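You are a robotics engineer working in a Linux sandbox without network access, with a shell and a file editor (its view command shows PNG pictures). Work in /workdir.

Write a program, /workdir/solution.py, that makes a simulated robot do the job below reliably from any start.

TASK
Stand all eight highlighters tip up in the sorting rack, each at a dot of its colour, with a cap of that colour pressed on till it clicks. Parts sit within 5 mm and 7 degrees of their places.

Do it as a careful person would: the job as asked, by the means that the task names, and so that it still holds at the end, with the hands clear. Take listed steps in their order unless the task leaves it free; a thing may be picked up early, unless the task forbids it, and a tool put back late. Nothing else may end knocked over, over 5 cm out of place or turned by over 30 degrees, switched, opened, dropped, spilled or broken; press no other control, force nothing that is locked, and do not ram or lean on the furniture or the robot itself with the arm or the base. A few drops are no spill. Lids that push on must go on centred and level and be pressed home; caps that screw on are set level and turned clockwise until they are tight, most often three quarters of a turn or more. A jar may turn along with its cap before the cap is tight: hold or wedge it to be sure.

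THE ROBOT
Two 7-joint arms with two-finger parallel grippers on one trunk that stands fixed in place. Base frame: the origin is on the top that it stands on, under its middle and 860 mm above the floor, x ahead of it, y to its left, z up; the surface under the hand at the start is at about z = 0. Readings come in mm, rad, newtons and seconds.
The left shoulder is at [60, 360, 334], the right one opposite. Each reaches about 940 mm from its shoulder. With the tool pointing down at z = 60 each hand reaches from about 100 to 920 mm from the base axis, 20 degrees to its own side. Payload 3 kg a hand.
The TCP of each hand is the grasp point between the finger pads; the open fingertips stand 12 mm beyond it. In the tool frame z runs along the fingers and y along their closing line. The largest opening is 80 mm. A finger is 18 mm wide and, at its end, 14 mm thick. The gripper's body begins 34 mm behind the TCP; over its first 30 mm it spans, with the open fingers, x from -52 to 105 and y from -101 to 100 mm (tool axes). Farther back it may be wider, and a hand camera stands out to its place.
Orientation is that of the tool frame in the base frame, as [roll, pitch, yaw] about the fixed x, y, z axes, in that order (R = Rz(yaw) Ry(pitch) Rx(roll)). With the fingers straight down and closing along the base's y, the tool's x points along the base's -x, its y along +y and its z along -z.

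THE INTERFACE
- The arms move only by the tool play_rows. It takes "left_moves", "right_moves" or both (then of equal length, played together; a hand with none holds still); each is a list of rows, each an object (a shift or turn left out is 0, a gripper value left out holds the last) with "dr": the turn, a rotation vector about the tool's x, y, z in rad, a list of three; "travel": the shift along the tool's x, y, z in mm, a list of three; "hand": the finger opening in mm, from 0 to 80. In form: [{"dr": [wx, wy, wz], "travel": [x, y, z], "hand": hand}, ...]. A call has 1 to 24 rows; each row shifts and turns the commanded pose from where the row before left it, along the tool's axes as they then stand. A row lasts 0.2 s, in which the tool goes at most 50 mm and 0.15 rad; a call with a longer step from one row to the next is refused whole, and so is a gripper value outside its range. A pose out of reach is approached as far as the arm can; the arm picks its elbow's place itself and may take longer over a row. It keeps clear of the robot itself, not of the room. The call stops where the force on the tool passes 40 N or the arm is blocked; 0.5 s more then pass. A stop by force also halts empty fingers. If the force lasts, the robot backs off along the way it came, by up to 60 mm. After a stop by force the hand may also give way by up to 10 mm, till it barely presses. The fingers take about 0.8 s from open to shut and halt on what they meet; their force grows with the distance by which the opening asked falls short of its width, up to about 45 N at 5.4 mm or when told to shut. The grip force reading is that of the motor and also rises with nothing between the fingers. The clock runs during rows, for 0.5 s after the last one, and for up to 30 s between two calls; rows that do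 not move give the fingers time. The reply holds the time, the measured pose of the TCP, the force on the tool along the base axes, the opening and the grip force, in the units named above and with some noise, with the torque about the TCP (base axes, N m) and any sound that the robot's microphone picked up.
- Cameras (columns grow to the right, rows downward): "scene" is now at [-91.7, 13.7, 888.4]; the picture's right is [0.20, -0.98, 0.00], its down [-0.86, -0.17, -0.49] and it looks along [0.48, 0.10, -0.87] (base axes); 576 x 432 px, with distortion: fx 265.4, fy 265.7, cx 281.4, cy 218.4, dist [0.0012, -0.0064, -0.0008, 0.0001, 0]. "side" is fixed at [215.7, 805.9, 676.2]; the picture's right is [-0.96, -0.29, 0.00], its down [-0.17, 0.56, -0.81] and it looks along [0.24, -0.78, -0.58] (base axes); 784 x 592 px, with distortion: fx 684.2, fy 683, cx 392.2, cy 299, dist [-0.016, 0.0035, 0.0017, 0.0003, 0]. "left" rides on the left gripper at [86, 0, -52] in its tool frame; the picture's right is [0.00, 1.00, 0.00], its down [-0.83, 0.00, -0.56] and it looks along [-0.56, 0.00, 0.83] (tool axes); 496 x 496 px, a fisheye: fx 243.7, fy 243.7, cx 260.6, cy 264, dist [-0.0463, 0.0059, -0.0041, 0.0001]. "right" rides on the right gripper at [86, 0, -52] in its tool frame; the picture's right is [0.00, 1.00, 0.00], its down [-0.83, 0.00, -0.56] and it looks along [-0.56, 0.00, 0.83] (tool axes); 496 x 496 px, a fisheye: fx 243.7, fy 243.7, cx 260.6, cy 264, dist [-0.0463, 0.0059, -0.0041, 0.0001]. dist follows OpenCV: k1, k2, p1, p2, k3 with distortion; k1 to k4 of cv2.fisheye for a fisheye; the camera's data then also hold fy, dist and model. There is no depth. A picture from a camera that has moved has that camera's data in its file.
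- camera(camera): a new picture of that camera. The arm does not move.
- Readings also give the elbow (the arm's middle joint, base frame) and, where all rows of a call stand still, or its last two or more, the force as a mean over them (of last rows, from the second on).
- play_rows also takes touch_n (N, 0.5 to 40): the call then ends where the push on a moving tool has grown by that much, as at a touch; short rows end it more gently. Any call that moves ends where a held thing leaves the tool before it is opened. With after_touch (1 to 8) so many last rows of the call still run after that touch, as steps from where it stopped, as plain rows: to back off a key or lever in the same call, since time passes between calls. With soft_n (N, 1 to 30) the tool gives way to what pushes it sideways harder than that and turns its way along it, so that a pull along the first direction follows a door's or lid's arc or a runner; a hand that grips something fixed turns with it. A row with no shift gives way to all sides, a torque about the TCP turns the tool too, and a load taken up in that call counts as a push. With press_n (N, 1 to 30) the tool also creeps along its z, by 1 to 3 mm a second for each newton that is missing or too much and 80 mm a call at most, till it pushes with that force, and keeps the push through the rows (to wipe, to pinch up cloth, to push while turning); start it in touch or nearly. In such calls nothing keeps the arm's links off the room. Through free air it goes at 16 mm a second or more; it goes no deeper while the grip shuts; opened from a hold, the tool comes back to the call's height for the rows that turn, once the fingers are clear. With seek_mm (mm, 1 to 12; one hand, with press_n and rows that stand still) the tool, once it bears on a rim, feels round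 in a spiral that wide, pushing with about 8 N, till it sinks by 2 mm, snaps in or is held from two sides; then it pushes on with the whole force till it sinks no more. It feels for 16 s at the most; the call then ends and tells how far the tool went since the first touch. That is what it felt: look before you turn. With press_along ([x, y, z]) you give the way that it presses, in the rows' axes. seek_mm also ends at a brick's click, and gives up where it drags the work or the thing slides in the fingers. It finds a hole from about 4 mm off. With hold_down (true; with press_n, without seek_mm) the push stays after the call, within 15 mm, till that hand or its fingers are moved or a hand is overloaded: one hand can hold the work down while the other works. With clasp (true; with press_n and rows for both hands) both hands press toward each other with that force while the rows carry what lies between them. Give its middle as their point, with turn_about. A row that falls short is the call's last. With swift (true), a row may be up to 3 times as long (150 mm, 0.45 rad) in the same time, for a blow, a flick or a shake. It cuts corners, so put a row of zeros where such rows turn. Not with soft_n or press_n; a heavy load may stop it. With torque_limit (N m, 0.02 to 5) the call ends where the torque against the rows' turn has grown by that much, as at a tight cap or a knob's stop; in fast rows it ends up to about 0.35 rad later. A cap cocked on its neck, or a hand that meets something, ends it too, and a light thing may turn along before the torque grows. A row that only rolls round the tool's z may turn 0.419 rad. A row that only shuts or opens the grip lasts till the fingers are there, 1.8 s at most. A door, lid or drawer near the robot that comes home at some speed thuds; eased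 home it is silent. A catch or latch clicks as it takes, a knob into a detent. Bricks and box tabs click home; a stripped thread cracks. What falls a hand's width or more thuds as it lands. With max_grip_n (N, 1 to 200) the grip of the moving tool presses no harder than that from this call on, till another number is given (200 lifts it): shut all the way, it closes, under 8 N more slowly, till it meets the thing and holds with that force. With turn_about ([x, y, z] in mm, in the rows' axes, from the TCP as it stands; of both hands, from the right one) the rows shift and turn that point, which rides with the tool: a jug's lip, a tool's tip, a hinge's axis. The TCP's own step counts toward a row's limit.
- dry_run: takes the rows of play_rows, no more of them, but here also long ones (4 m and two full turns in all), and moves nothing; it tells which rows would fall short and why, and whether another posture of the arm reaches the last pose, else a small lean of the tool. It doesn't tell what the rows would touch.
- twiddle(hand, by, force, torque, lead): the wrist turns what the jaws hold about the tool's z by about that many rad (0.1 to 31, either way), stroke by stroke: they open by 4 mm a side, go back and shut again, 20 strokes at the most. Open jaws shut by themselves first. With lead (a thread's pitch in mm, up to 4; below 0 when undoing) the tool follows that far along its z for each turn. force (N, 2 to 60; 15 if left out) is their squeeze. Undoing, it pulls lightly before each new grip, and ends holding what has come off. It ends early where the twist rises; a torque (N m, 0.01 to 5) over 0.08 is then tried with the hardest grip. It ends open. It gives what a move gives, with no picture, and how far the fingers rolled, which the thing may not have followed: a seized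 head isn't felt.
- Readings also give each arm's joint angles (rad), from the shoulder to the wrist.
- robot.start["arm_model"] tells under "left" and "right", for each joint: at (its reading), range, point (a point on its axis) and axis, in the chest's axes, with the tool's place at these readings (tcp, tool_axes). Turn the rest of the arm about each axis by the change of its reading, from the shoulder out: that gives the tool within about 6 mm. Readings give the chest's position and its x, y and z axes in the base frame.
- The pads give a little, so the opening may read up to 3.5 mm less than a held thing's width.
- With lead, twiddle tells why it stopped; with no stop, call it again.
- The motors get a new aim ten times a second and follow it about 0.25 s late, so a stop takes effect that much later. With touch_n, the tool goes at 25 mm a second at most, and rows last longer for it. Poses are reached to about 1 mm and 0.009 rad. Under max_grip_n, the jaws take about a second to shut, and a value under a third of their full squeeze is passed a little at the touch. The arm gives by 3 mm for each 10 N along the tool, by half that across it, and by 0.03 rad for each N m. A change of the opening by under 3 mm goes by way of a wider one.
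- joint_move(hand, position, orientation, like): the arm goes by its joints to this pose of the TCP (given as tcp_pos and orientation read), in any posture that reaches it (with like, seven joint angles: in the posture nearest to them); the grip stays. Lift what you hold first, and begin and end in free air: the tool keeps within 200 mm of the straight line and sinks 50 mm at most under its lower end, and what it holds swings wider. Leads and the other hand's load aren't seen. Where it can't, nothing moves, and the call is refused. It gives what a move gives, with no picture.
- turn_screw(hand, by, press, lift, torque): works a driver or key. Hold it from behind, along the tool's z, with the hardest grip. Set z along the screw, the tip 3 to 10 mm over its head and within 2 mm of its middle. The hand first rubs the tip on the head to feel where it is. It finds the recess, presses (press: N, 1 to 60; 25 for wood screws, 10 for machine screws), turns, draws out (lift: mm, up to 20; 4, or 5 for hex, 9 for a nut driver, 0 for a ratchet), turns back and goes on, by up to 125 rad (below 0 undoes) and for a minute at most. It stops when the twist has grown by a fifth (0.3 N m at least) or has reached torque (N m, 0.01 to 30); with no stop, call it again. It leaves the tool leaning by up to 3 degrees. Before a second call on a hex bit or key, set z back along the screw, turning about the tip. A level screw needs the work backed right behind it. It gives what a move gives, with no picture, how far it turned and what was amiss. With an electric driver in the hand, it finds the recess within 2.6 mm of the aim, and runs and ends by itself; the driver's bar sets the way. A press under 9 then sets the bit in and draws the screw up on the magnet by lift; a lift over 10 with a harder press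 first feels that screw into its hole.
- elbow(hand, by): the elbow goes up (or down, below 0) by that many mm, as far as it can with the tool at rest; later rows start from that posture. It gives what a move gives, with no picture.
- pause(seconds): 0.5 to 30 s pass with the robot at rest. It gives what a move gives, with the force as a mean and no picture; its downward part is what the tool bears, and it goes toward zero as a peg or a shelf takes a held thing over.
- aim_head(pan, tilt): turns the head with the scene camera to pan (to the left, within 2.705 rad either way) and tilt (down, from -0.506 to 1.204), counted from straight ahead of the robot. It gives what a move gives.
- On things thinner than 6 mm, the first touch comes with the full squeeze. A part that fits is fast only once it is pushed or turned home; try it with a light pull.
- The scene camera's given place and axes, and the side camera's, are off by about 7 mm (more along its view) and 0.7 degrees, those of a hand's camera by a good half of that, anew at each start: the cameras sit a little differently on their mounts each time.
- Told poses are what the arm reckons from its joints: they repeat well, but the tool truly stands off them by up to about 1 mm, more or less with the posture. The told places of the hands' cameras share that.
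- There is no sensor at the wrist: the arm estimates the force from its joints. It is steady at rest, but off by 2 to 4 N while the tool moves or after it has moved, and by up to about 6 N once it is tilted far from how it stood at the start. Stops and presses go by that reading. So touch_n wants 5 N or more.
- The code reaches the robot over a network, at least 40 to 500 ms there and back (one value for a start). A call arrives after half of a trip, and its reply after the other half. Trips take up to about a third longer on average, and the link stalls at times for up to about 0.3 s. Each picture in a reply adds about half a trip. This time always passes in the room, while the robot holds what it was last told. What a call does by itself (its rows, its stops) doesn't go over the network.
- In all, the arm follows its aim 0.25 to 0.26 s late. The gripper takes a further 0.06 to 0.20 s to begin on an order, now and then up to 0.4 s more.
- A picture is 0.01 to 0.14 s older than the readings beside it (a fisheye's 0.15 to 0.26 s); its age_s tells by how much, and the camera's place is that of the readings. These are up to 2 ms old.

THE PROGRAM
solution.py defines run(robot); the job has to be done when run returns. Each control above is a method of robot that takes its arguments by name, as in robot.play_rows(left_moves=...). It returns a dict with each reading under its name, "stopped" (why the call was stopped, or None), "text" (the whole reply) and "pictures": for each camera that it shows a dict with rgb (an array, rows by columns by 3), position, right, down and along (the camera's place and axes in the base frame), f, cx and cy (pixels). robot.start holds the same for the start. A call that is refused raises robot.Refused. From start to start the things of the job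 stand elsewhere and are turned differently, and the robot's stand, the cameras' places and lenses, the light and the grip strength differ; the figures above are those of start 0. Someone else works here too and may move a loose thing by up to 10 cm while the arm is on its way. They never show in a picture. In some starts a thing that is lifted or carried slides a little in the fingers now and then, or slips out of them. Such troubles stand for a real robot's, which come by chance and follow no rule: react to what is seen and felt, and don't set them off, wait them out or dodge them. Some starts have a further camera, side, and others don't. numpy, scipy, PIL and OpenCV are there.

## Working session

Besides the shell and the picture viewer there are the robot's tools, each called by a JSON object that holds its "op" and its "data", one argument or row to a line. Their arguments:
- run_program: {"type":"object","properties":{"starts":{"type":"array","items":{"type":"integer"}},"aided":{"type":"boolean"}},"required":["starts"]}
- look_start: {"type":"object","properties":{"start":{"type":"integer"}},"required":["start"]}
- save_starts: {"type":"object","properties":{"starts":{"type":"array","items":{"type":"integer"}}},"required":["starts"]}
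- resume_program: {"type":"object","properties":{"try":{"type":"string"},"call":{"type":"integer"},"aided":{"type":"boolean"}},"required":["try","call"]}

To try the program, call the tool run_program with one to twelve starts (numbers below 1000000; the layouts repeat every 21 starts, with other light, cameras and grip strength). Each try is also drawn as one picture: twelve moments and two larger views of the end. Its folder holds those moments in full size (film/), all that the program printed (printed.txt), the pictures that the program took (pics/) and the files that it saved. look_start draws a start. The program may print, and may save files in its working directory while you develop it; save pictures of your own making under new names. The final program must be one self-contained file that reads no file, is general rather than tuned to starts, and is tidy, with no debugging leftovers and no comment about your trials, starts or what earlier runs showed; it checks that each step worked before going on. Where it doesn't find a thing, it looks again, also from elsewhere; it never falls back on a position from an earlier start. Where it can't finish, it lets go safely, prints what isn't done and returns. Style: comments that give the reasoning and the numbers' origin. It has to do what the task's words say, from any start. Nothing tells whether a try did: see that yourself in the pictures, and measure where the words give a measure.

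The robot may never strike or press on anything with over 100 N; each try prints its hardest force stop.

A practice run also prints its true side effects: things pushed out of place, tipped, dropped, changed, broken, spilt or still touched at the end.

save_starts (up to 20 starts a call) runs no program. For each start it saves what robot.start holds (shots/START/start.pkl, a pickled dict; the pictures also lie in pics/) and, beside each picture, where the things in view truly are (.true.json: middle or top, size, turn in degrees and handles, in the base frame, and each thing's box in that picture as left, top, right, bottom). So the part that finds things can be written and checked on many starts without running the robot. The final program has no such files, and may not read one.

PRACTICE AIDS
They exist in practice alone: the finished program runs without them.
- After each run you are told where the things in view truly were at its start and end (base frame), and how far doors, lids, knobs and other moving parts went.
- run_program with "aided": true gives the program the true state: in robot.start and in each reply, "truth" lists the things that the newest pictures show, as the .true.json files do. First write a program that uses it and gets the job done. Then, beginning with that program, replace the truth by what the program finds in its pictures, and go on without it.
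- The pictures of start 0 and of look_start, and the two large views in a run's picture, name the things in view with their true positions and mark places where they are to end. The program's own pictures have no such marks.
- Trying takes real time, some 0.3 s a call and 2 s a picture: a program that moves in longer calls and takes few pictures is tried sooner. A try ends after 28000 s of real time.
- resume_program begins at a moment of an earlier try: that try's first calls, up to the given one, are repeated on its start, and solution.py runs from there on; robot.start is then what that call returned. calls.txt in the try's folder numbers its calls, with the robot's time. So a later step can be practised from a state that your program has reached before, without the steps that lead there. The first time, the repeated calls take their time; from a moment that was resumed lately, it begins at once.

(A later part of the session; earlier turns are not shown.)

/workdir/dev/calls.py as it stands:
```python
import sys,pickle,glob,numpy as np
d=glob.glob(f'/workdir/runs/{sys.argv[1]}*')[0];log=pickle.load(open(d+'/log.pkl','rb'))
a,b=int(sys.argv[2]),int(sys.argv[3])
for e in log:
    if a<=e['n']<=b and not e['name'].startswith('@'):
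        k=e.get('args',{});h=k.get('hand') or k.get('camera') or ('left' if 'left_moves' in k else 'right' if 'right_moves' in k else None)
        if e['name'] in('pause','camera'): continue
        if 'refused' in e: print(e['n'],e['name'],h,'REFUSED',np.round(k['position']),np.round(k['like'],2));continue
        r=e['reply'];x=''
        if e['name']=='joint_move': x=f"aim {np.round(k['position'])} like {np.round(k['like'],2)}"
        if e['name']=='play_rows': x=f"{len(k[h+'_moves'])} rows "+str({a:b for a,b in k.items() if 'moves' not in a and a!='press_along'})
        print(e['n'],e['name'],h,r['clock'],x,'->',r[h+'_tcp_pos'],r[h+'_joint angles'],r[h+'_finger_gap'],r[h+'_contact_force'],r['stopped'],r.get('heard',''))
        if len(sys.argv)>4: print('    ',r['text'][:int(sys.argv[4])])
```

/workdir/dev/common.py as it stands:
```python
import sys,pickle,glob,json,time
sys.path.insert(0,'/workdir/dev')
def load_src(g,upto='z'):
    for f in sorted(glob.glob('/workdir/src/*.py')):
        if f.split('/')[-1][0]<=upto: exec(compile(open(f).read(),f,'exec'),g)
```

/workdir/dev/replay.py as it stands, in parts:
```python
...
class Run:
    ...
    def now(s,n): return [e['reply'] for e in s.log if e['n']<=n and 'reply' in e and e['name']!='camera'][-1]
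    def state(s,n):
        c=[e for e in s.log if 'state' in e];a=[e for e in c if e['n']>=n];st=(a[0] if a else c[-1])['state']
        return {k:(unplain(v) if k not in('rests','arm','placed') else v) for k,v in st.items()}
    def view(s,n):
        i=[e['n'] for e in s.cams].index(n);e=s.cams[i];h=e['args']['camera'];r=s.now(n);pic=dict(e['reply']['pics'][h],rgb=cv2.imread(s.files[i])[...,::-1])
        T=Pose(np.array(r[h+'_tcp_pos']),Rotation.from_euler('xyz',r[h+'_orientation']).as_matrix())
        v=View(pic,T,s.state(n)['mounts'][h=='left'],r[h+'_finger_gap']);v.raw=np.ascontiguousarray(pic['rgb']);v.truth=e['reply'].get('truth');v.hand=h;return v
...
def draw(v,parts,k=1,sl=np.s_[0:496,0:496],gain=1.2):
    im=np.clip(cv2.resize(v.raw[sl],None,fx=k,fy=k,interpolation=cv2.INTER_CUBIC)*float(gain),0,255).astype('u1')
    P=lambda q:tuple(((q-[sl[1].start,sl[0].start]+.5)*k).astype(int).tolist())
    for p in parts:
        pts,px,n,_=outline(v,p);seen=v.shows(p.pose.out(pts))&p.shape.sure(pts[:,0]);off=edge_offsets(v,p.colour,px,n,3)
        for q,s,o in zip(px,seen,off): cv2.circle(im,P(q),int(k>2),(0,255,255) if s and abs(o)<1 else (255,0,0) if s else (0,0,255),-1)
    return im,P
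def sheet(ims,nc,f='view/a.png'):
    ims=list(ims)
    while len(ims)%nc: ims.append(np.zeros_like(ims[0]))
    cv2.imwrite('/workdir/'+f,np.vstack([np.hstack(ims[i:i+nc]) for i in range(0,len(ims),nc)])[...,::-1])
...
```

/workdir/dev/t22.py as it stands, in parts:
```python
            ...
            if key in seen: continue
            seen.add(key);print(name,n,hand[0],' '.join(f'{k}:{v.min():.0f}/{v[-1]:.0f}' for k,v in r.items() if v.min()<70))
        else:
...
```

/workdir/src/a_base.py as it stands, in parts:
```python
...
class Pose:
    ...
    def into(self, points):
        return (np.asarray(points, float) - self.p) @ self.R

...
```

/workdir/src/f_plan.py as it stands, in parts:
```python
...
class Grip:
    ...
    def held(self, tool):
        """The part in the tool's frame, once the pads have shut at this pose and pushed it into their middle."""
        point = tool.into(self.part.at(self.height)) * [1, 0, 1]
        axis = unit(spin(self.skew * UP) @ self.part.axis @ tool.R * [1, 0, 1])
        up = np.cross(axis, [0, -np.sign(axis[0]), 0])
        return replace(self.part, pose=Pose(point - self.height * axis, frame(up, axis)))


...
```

View /workdir/view/a.png

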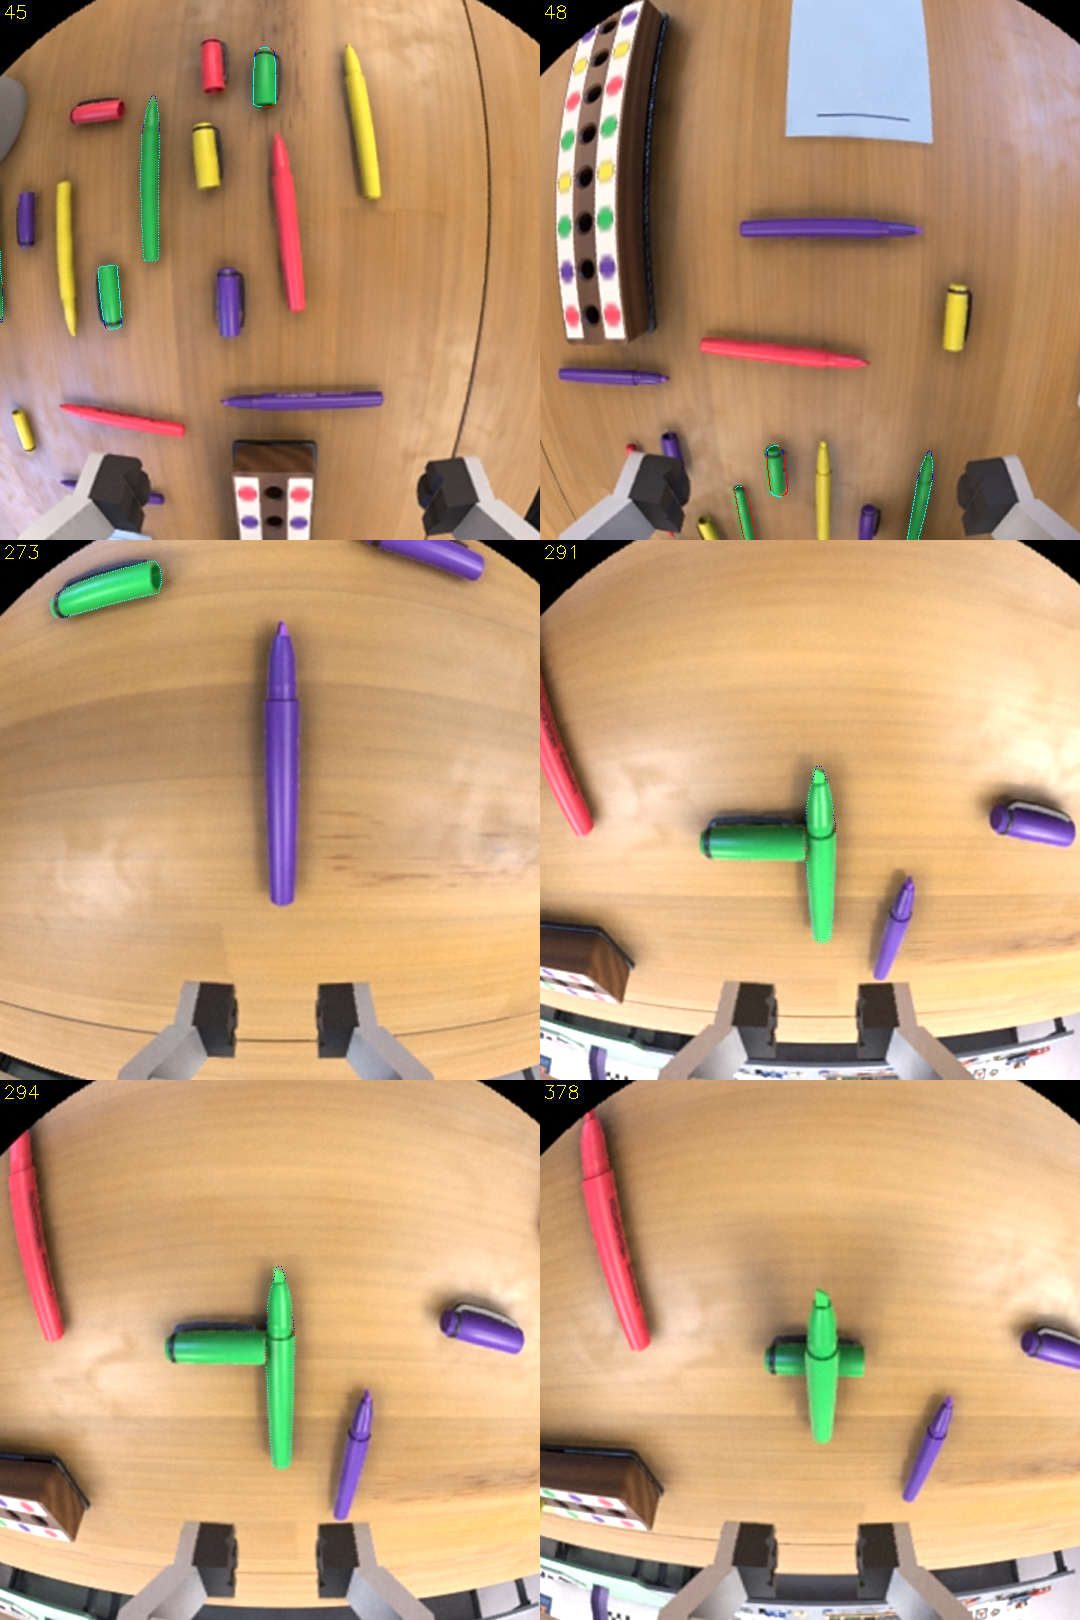

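```bash
cd /workdir && cat > dev/events.py <<'E'
from replay import *
def events(name):
    R=Run(name);prev=None;now=None;rel=None
    for e in R.log:
        if 'reply' not in e or not e['reply'].get('truth'): continue
        r=e['reply']
        if e['name']!='camera': now=r
        T=r['truth'];C=np.array([t['centre'] for t in T]);held=None
        for h in('left','right'):
            tool=Pose(np.array(now[h+'_tcp_pos']),Rotation.from_euler('xyz',now[h+'_orientation']).as_matrix())
            if 6<now[h+'_finger_gap']<21 and now[h+'_grasp_force']>10:
                i=np.linalg.norm(C-tool.p,axis=1).argmin()
                if np.linalg.norm(C[i]-tool.p)<70: held=(i,tool.into(C[i]),tool.p)
        if held and rel is not None and np.linalg.norm(held[1]-rel)>2.6: print(name,e['n'],e['name'],'in hand',T[held[0]]['name'][12:],np.round(rel,1),'->',np.round(held[1],1),'at',np.round(held[2]),T[held[0]]['tilt'],r.get('stopped'))
        if prev is not None and len(prev[0])==len(C) and e['name']!='camera':
            for i in range(len(C)):
                d=np.linalg.norm(C[i]-prev[0][i])
                if d>5 and not(held and held[0]==i): print(name,e['n'],e['name'],'moved',T[i]['name'][12:],prev[0][i],'->',C[i],'(was held)' if prev[1]==i else '',r.get('stopped'),r.get('heard'))
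        prev=C,held and held[0];rel=held and held[1]
for n in sys.argv[1:]: events(n)
E
python dev/events.py 015 017_start27 017_start32 017_start43 017_start73 012_start6 011 | cut -c1-200; python - <<'E'
import sys;sys.path.insert(0,'dev')
from replay import *
ims=[]
R2=Run('017_start43');R=Run('017_start32')
for RR,n,col in ((R2,55,'green'),(R2,276,'green'),(R,118,'green'),(R,133,'green'),(R,473,'green'),(R,467,'green')):
    n=min((e['n'] for e in RR.cams),key=lambda m:abs(m-n))
    v=RR.view(n);st=RR.state(n-6 if RR is R2 else n)
    if n==55: st=RR.state(51)
    im,P=draw(v,[p for p in st['parts'] if p.colour==col],1.2,np.s_[0:496,0:496],1.3);cv2.putText(im,str(n),(3,18),0,.6,(255,255,0),1);ims.append(im)
sheet(ims,2)
E
```

```text
015 355 play_rows moved cap [315. 210.  40.] -> [283. 248.   7.] (was held) None None
015 388 play_rows moved  [429. -14.  72.] -> [432. -18.  73.]  None None
015 393 play_rows moved cap [314. 212.  38.] -> [308. 250.   7.] (was held) None None
015 475 play_rows in hand cap [-11.9  -0.4  14. ] -> [-6.3 -0.3 18.7] at [194. 344. 146.] 131 None
015 481 play_rows moved cap [313. 220.  81.] -> [387. 239.   7.] (was held) None None
017_start27 126 play_rows moved cap [236. 165.   8.] -> [241. 165.   7.] (was held) None None
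017_start27 387 play_rows moved  [430. -14.  78.] -> [431. -15.  72.] (was held) None None
017_start27 405 play_rows moved cap [315. 213.  18.] -> [306. 214.   7.] (was held) None None
017_start32 153 play_rows moved  [ 552. -156.   78.] -> [ 552. -157.   72.] (was held) None None
017_start32 194 play_rows in hand  [-36.6  -0.4  15.5] -> [-37.2  -0.1   6.6] at [ 520. -126.  145.] 167 None
017_start32 202 play_rows in hand  [-36.6  -0.1   5.4] -> [-34.4  -1.   -3.2] at [ 522. -126.  142.] 166 None
017_start32 211 play_rows moved  [198. -40.  24.] -> [199. -41.   7.] (was held) None None
017_start32 276 play_rows moved  [ 502. -108.   80.] -> [ 505. -108.   72.] (was held) None None
017_start43 286 play_rows in hand cap [-36.   -0.6  20.1] -> [ -8.7 -28.4  23.6] at [332. 218.  27.] 90 stopped in row 8 (right hand): the force on the tool changed by as much as was asked; the comman
017_start43 287 play_rows in hand cap [ -8.7 -28.4  23.6] -> [-14.4 -31.5  14.8] at [332. 216.  17.] 90 None
017_start43 287 play_rows moved  [370. 217.  31.] -> [372. 216.  16.]  None None
017_start43 288 play_rows moved  [372. 216.  16.] -> [374. 217.   7.]  None None
017_start73 68 joint_move in hand  [-21.3   0.1  10.8] -> [-21.7  -0.2  13.9] at [340. -84. 156.] 0 None
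017_start73 155 play_rows moved  [ 430. -150.   78.] -> [ 429. -151.   72.] (was held) None None
017_start73 358 play_rows moved cap [324. 214.  11.] -> [320. 211.   8.] (was held) None None
017_start73 419 play_rows moved cap [320. 219.   9.] -> [315. 220.   7.] (was held) None None
017_start73 447 play_rows moved cap [319. 219.   8.] -> [315. 214.   7.] (was held) None None
012_start6 125 play_rows moved cap [234. 167.  10.] -> [238. 170.   7.] (was held) None None
012_start6 166 play_rows moved  [ 431. -150.   77.] -> [ 431. -151.   72.] (was held) None None
012_start6 267 play_rows moved  [ 431. -219.   72.] -> [ 436. -219.   74.]  None None
012_start6 267 play_rows moved  [ 430. -186.   72.] -> [ 436. -186.   74.]  None None
012_start6 267 play_rows moved  [ 430. -117.   72.] -> [ 438. -120.   74.]  None None
012_start6 267 play_rows moved cap [ 428. -219.  128.] -> [ 439. -219.  130.]  None None
012_start6 267 play_rows moved cap [ 429. -187.  128.] -> [ 438. -187.  130.]  None None
012_start6 267 play_rows moved cap [ 428. -117.  128.] -> [ 443. -123.  129.]  None None
012_start6 269 play_rows moved  [ 435. -186.   74.] -> [ 430. -185.   72.]  None None
012_start6 269 play_rows moved  [ 435. -151.   74.] -> [ 430. -151.   72.]  None None
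012_start6 269 play_rows moved  [ 438. -119.   74.] -> [ 431. -117.   72.]  None None
012_start6 269 play_rows moved cap [ 435. -219.  130.] -> [ 428. -219.  128.]  None None
012_start6 269 play_rows moved cap [ 436. -187.  130.] -> [ 428. -187.  128.]  None None
012_start6 269 play_rows moved cap [ 443. -122.  129.] -> [ 429. -117.  128.]  None None
012_start6 273 play_rows in hand cap [-2.6  0.4  5.8] -> [-1.5 -0.   3.2] at [ 436. -117.  169.] 14 None
012_start6 273 play_rows moved  [ 430. -219.   72.] -> [ 438. -219.   74.]  None None
012_start6 273 play_rows moved  [ 430. -185.   72.] -> [ 438. -185.   74.]  None None
012_start6 273 play_rows moved  [ 430. -151.   72.] -> [ 437. -151.   74.]  None None
012_start6 273 play_rows moved  [ 431. -117.   72.] -> [ 439. -120.   74.]  None None
012_start6 273 play_rows moved cap [ 428. -219.  128.] -> [ 443. -219.  130.]  None None
012_start6 273 play_rows moved cap [ 428. -187.  128.] -> [ 444. -187.  130.]  None None
012_start6 273 play_rows moved cap [ 428. -117.  128.] -> [ 444. -123.  130.]  None None
012_start6 275 play_rows moved  [ 438. -219.   74.] -> [ 431. -219.   72.]  None None
012_start6 275 play_rows moved  [ 438. -185.   74.] -> [ 431. -185.   72.]  None None
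012_start6 275 play_rows moved  [ 437. -151.   74.] -> [ 429. -151.   72.]  None None
012_start6 275 play_rows moved  [ 439. -120.   74.] -> [ 431. -117.   72.]  None None
012_start6 275 play_rows moved cap [ 443. -219.  130.] -> [ 429. -219.  128.]  None None
012_start6 275 play_rows moved cap [ 444. -187.  130.] -> [ 429. -187.  128.]  None None
012_start6 275 play_rows moved cap [ 445. -123.  130.] -> [ 428. -117.  128.]  None None
012_start6 280 play_rows moved cap [298. 193.  12.] -> [291. 195.   7.] (was held) None None
012_start6 298 play_rows moved  [ 431. -219.   72.] -> [ 436. -219.   74.]  None None
012_start6 298 play_rows moved  [ 431. -185.   72.] -> [ 436. -185.   74.]  None None
012_start6 298 play_rows moved  [ 429. -151.   72.] -> [ 436. -151.   74.]  None None
012_start6 298 play_rows moved  [ 431. -117.   72.] -> [ 438. -120.   74.]  None None
012_start6 298 play_rows moved cap [ 428. -219.  128.] -> [ 439. -219.  130.]  None None
012_start6 298 play_rows moved cap [ 429. -187.  128.] -> [ 440. -187.  130.]  None None
012_start6 298 play_rows moved cap [ 428. -117.  128.] -> [ 443. -124.  129.]  None None
012_start6 300 play_rows moved  [ 438. -219.   75.] -> [ 430. -219.   72.]  None None
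012_start6 300 play_rows moved  [ 438. -185.   75.] -> [ 430. -185.   72.]  None None
012_start6 300 play_rows moved  [ 439. -120.   75.] -> [ 430. -117.   72.]  None None
012_start6 300 play_rows moved cap [ 442. -219.  130.] -> [ 428. -219.  128.]  None None
012_start6 300 play_rows moved cap [ 443. -187.  130.] -> [ 428. -187.  128.]  None None
012_start6 300 play_rows moved cap [ 445. -124.  130.] -> [ 428. -118.  128.]  None None
012_start6 305 play_rows moved  [ 431. -219.   72.] -> [ 440. -219.   75.]  None None
012_start6 305 play_rows moved  [ 431. -185.   72.] -> [ 440. -185.   75.]  None None
012_start6 305 play_rows moved  [ 430. -151.   72.] -> [ 440. -151.   75.]  None None
012_start6 305 play_rows moved  [ 431. -117.   72.] -> [ 440. -120.   75.]  None None
012_start6 305 play_rows moved cap [ 428. -219.  128.] -> [ 446. -219.  130.]  None None
012_start6 305 play_rows moved cap [ 429. -187.  128.] -> [ 447. -187.  130.]  None None
012_start6 305 play_rows moved cap [ 428. -118.  128.] -> [ 447. -125.  130.]  None None
012_start6 307 play_rows moved  [ 441. -219.   75.] -> [ 432. -219.   72.]  None None
012_start6 307 play_rows moved  [ 441. -185.   75.] -> [ 431. -186.   72.]  None None
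012_start6 307 play_rows moved  [ 441. -151.   75.] -> [ 432. -151.   72.]  None None
012_start6 307 play_rows moved  [ 441. -120.   75.] -> [ 432. -117.   72.]  None None
012_start6 307 play_rows moved cap [ 448. -219.  131.] -> [ 429. -219.  128.]  None None
012_start6 307 play_rows moved cap [ 449. -187.  130.] -> [ 430. -187.  128.]  None None
012_start6 307 play_rows moved cap [ 448. -125.  130.] -> [ 430. -118.  128.]  None None
012_start6 330 play_rows moved  [ 432. -219.   72.] -> [ 438. -219.   75.]  None None
012_start6 330 play_rows moved  [ 431. -186.   72.] -> [ 438. -185.   75.]  None None
012_start6 330 play_rows moved  [ 432. -151.   72.] -> [ 438. -151.   75.]  None None
012_start6 330 play_rows moved  [ 432. -117.   72.] -> [ 440. -120.   75.]  None None
012_start6 330 play_rows moved cap [ 429. -219.  128.] -> [ 441. -219.  130.]  None None
012_start6 330 play_rows moved cap [ 430. -187.  128.] -> [ 443. -187.  130.]  None None
012_start6 330 play_rows moved cap [ 430. -118.  128.] -> [ 446. -125.  130.]  None None
012_start6 332 play_rows moved  [ 439. -219.   75.] -> [ 432. -219.   72.]  None None
012_start6 332 play_rows moved  [ 439. -185.   75.] -> [ 431. -185.   72.]  None None
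012_start6 332 play_rows moved  [ 439. -151.   75.] -> [ 432. -151.   72.]  None None
012_start6 332 play_rows moved  [ 441. -120.   75.] -> [ 432. -117.   72.]  None None
012_start6 332 play_rows moved cap [ 443. -219.  131.] -> [ 430. -219.  128.]  None None
012_start6 332 play_rows moved cap [ 444. -187.  130.] -> [ 429. -187.  128.]  None None
012_start6 332 play_rows moved cap [ 448. -124.  130.] -> [ 430. -118.  128.]  None None
```

View /workdir/view/a.png

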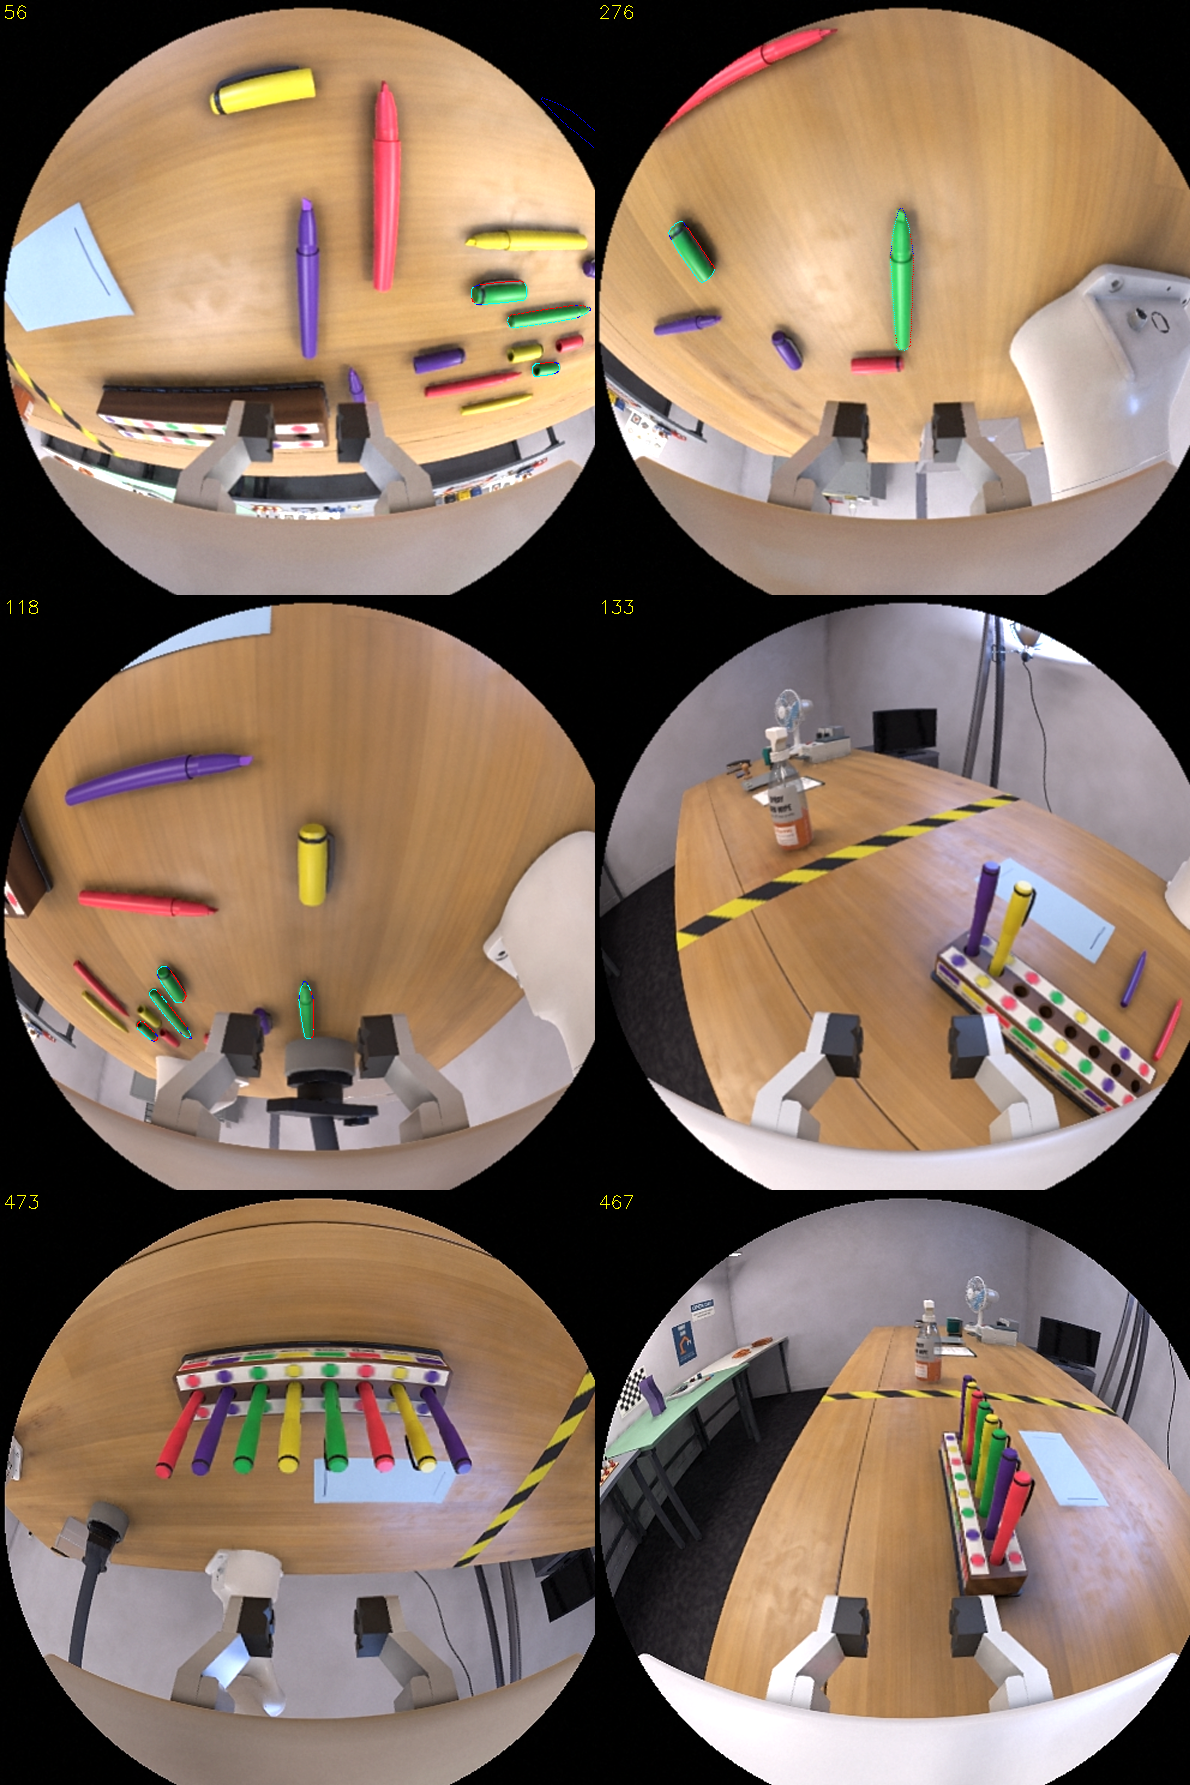

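```bash
cd /workdir && sed -i "s/if v.min()<70))/if v.min()<70),np.round(a,2),np.round(b,2))/" dev/t22.py && python dev/t22.py 017_start27 017_start32 017_start43 017_start73 2>&1 | grep -v '^\[' | cut -c1-220; python dev/calls.py 017_start73 424 430 | cut -c1-200;  python dev/calls.py 017_start43 323 329 | cut -c1-200
```

```text
017_start27 440 l pole:60/231 sh:53/162 [-1.01 -0.55  1.41  2.73  1.11  0.79 -2.1 ] [-0.75  0.59  0.81  2.34  1.3   1.05  0.44]
017_start32 378 l hpole:53/387 [-0.29  0.36  1.59  2.62 -0.42  0.72 -2.27] [-0.21  0.37  0.44  2.33  1.7   1.16  0.44]
017_start43 325 l  [-1.21  0.65  1.45  2.6  -0.86  1.11  1.23] [-1.46  0.95  1.59  2.87 -1.46  0.97  1.4 ]
017_start43 328 l  [-1.37  0.46  1.45  2.7  -0.93  1.13  0.85] [-1.46  0.95  1.59  2.87 -1.46  0.97  1.4 ]
017_start73 392 l sh:59/159 [-1.05 -0.47  1.4   2.71  1.14  0.84 -2.28] [-0.85  0.58  0.95  2.37  1.23  0.89  0.54]
017_start73 427 l  [-0.7  -0.29  0.68  2.36 -0.36  1.61 -2.24] [-1.42  0.85  1.69  2.9  -1.27  1.07 -3.26]
pole [12. 15. 25. 26. 29. 29. 29. 30. 30. 30. 32. 33. 34. 37.]
foot [53. 54. 54. 56. 57. 57. 60. 60. 70. 77. 81. 81. 82. 82.]
oth [20. 25. 25. 27. 27. 28. 30. 30. 30. 31. 31. 34. 34. 34.]
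own [122. 124. 125. 127. 137. 139. 139. 140. 146. 147. 163. 164. 168. 170.]
sh [33. 35. 49. 53. 54. 57. 59. 62. 63. 67. 67. 68. 73. 74.]
hsh [ 93. 104. 134. 144. 146. 155. 155. 158. 158. 158. 161. 163. 164. 165.]
hfoot [45. 46. 48. 49. 49. 50. 50. 50. 53. 55. 57. 58. 58. 60.]
hpole [25. 31. 33. 40. 41. 44. 44. 53. 55. 56. 56. 58. 59. 65.]
hoth [21. 26. 27. 28. 29. 33. 33. 35. 38. 38. 39. 41. 41. 42.]
fore [43. 50. 51. 51. 56. 57. 58. 60. 60. 61. 63. 63. 63. 64.]
q6 [18. 18. 20. 21. 21. 21. 21. 21. 21. 22. 22. 22. 22. 22.]
424 joint_move right 730.8 aim [ 450. -500.  520.] like [ 0.   -0.46 -0.26  2.04 -0.12  1.55 -0.23] -> [450.0, -500.2, 520.6] [-0.007, -0.459, -0.258, 2.035, -0.108, 1.552, -0.234] 30.0 [-0.2, 0.0, 1.
425 play_rows left 732.1 2 rows {} -> [450.4, 499.6, 519.9] [-0.284, -0.44, -0.045, 2.039, -0.021, 1.543, -0.325] 33.4 [-2.3, -3.5, -0.7] None 
426 joint_move left 735.6 aim [398. 453. 332.] like [-0.76 -0.3   0.73  2.36 -0.35  1.6  -2.25] -> [398.1, 452.1, 332.1] [-0.705, -0.29, 0.677, 2.356, -0.361, 1.611, -2.243] 33.4 [-1.8, -2.7, -1.3] No
427 joint_move left REFUSED [317. 225. 115.] [-1.42  0.85  1.69  2.9  -1.27  1.07 -3.26]
428 joint_move left 739.2 aim [450. 500. 520.] like [-0.29 -0.44 -0.04  2.04 -0.02  1.54 -0.33] -> [450.0, 499.8, 519.5] [-0.288, -0.438, -0.042, 2.037, -0.019, 1.546, -0.328] 33.4 [-0.6, -2.6, -1.6] 
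429 joint_move left 742.7 aim [398. 453. 332.] like [-0.76 -0.3   0.73  2.36 -0.35  1.6  -2.25] -> [398.1, 453.1, 332.0] [-0.696, -0.284, 0.668, 2.354, -0.365, 1.614, -2.238] 33.4 [0.2, -4.3, -0.5] No
430 joint_move left REFUSED [317. 225. 115.] [-1.42  0.85  1.69  2.9  -1.27  1.07 -3.26]
323 play_rows left 575.9 2 rows {} -> [599.0, 98.7, 393.6] [0.169, 0.195, 0.215, 1.658, 0.241, 1.41, 1.11] 23.4 [-0.6, -0.1, 1.5] None 
324 joint_move left 579.0 aim [389. 257. 110.] like [-1.21  0.7   1.46  2.59 -0.9   1.15  1.26] -> [388.3, 257.8, 110.5] [-1.208, 0.646, 1.454, 2.599, -0.86, 1.107, 1.234] 23.4 [0.1, -1.3, 0.7] None 
325 joint_move left REFUSED [353. 217. 114.] [-1.46  0.95  1.59  2.87 -1.46  0.97  1.4 ]
326 joint_move left 582.8 aim [450. 500. 520.] like [-0.14 -0.45 -0.15  2.04 -0.07  1.55 -0.28] -> [449.6, 499.9, 519.6] [-0.143, -0.445, -0.155, 2.037, -0.065, 1.548, -0.279] 23.4 [0.3, 0.7, 1.6] Non
327 joint_move left 586.4 aim [357. 357.  96.] like [-1.38  0.51  1.45  2.7  -0.96  1.16  0.87] -> [357.6, 357.0, 96.0] [-1.368, 0.464, 1.447, 2.705, -0.927, 1.127, 0.85] 23.4 [0.5, 0.1, 1.6] None 
328 joint_move left REFUSED [353. 217. 114.] [-1.46  0.95  1.59  2.87 -1.46  0.97  1.4 ]
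329 play_rows left 588.1 2 rows {} -> [357.6, 357.1, 95.9] [-1.368, 0.464, 1.445, 2.705, -0.927, 1.129, 0.85] 30.4 [0.7, 0.4, 1.9] None 
```

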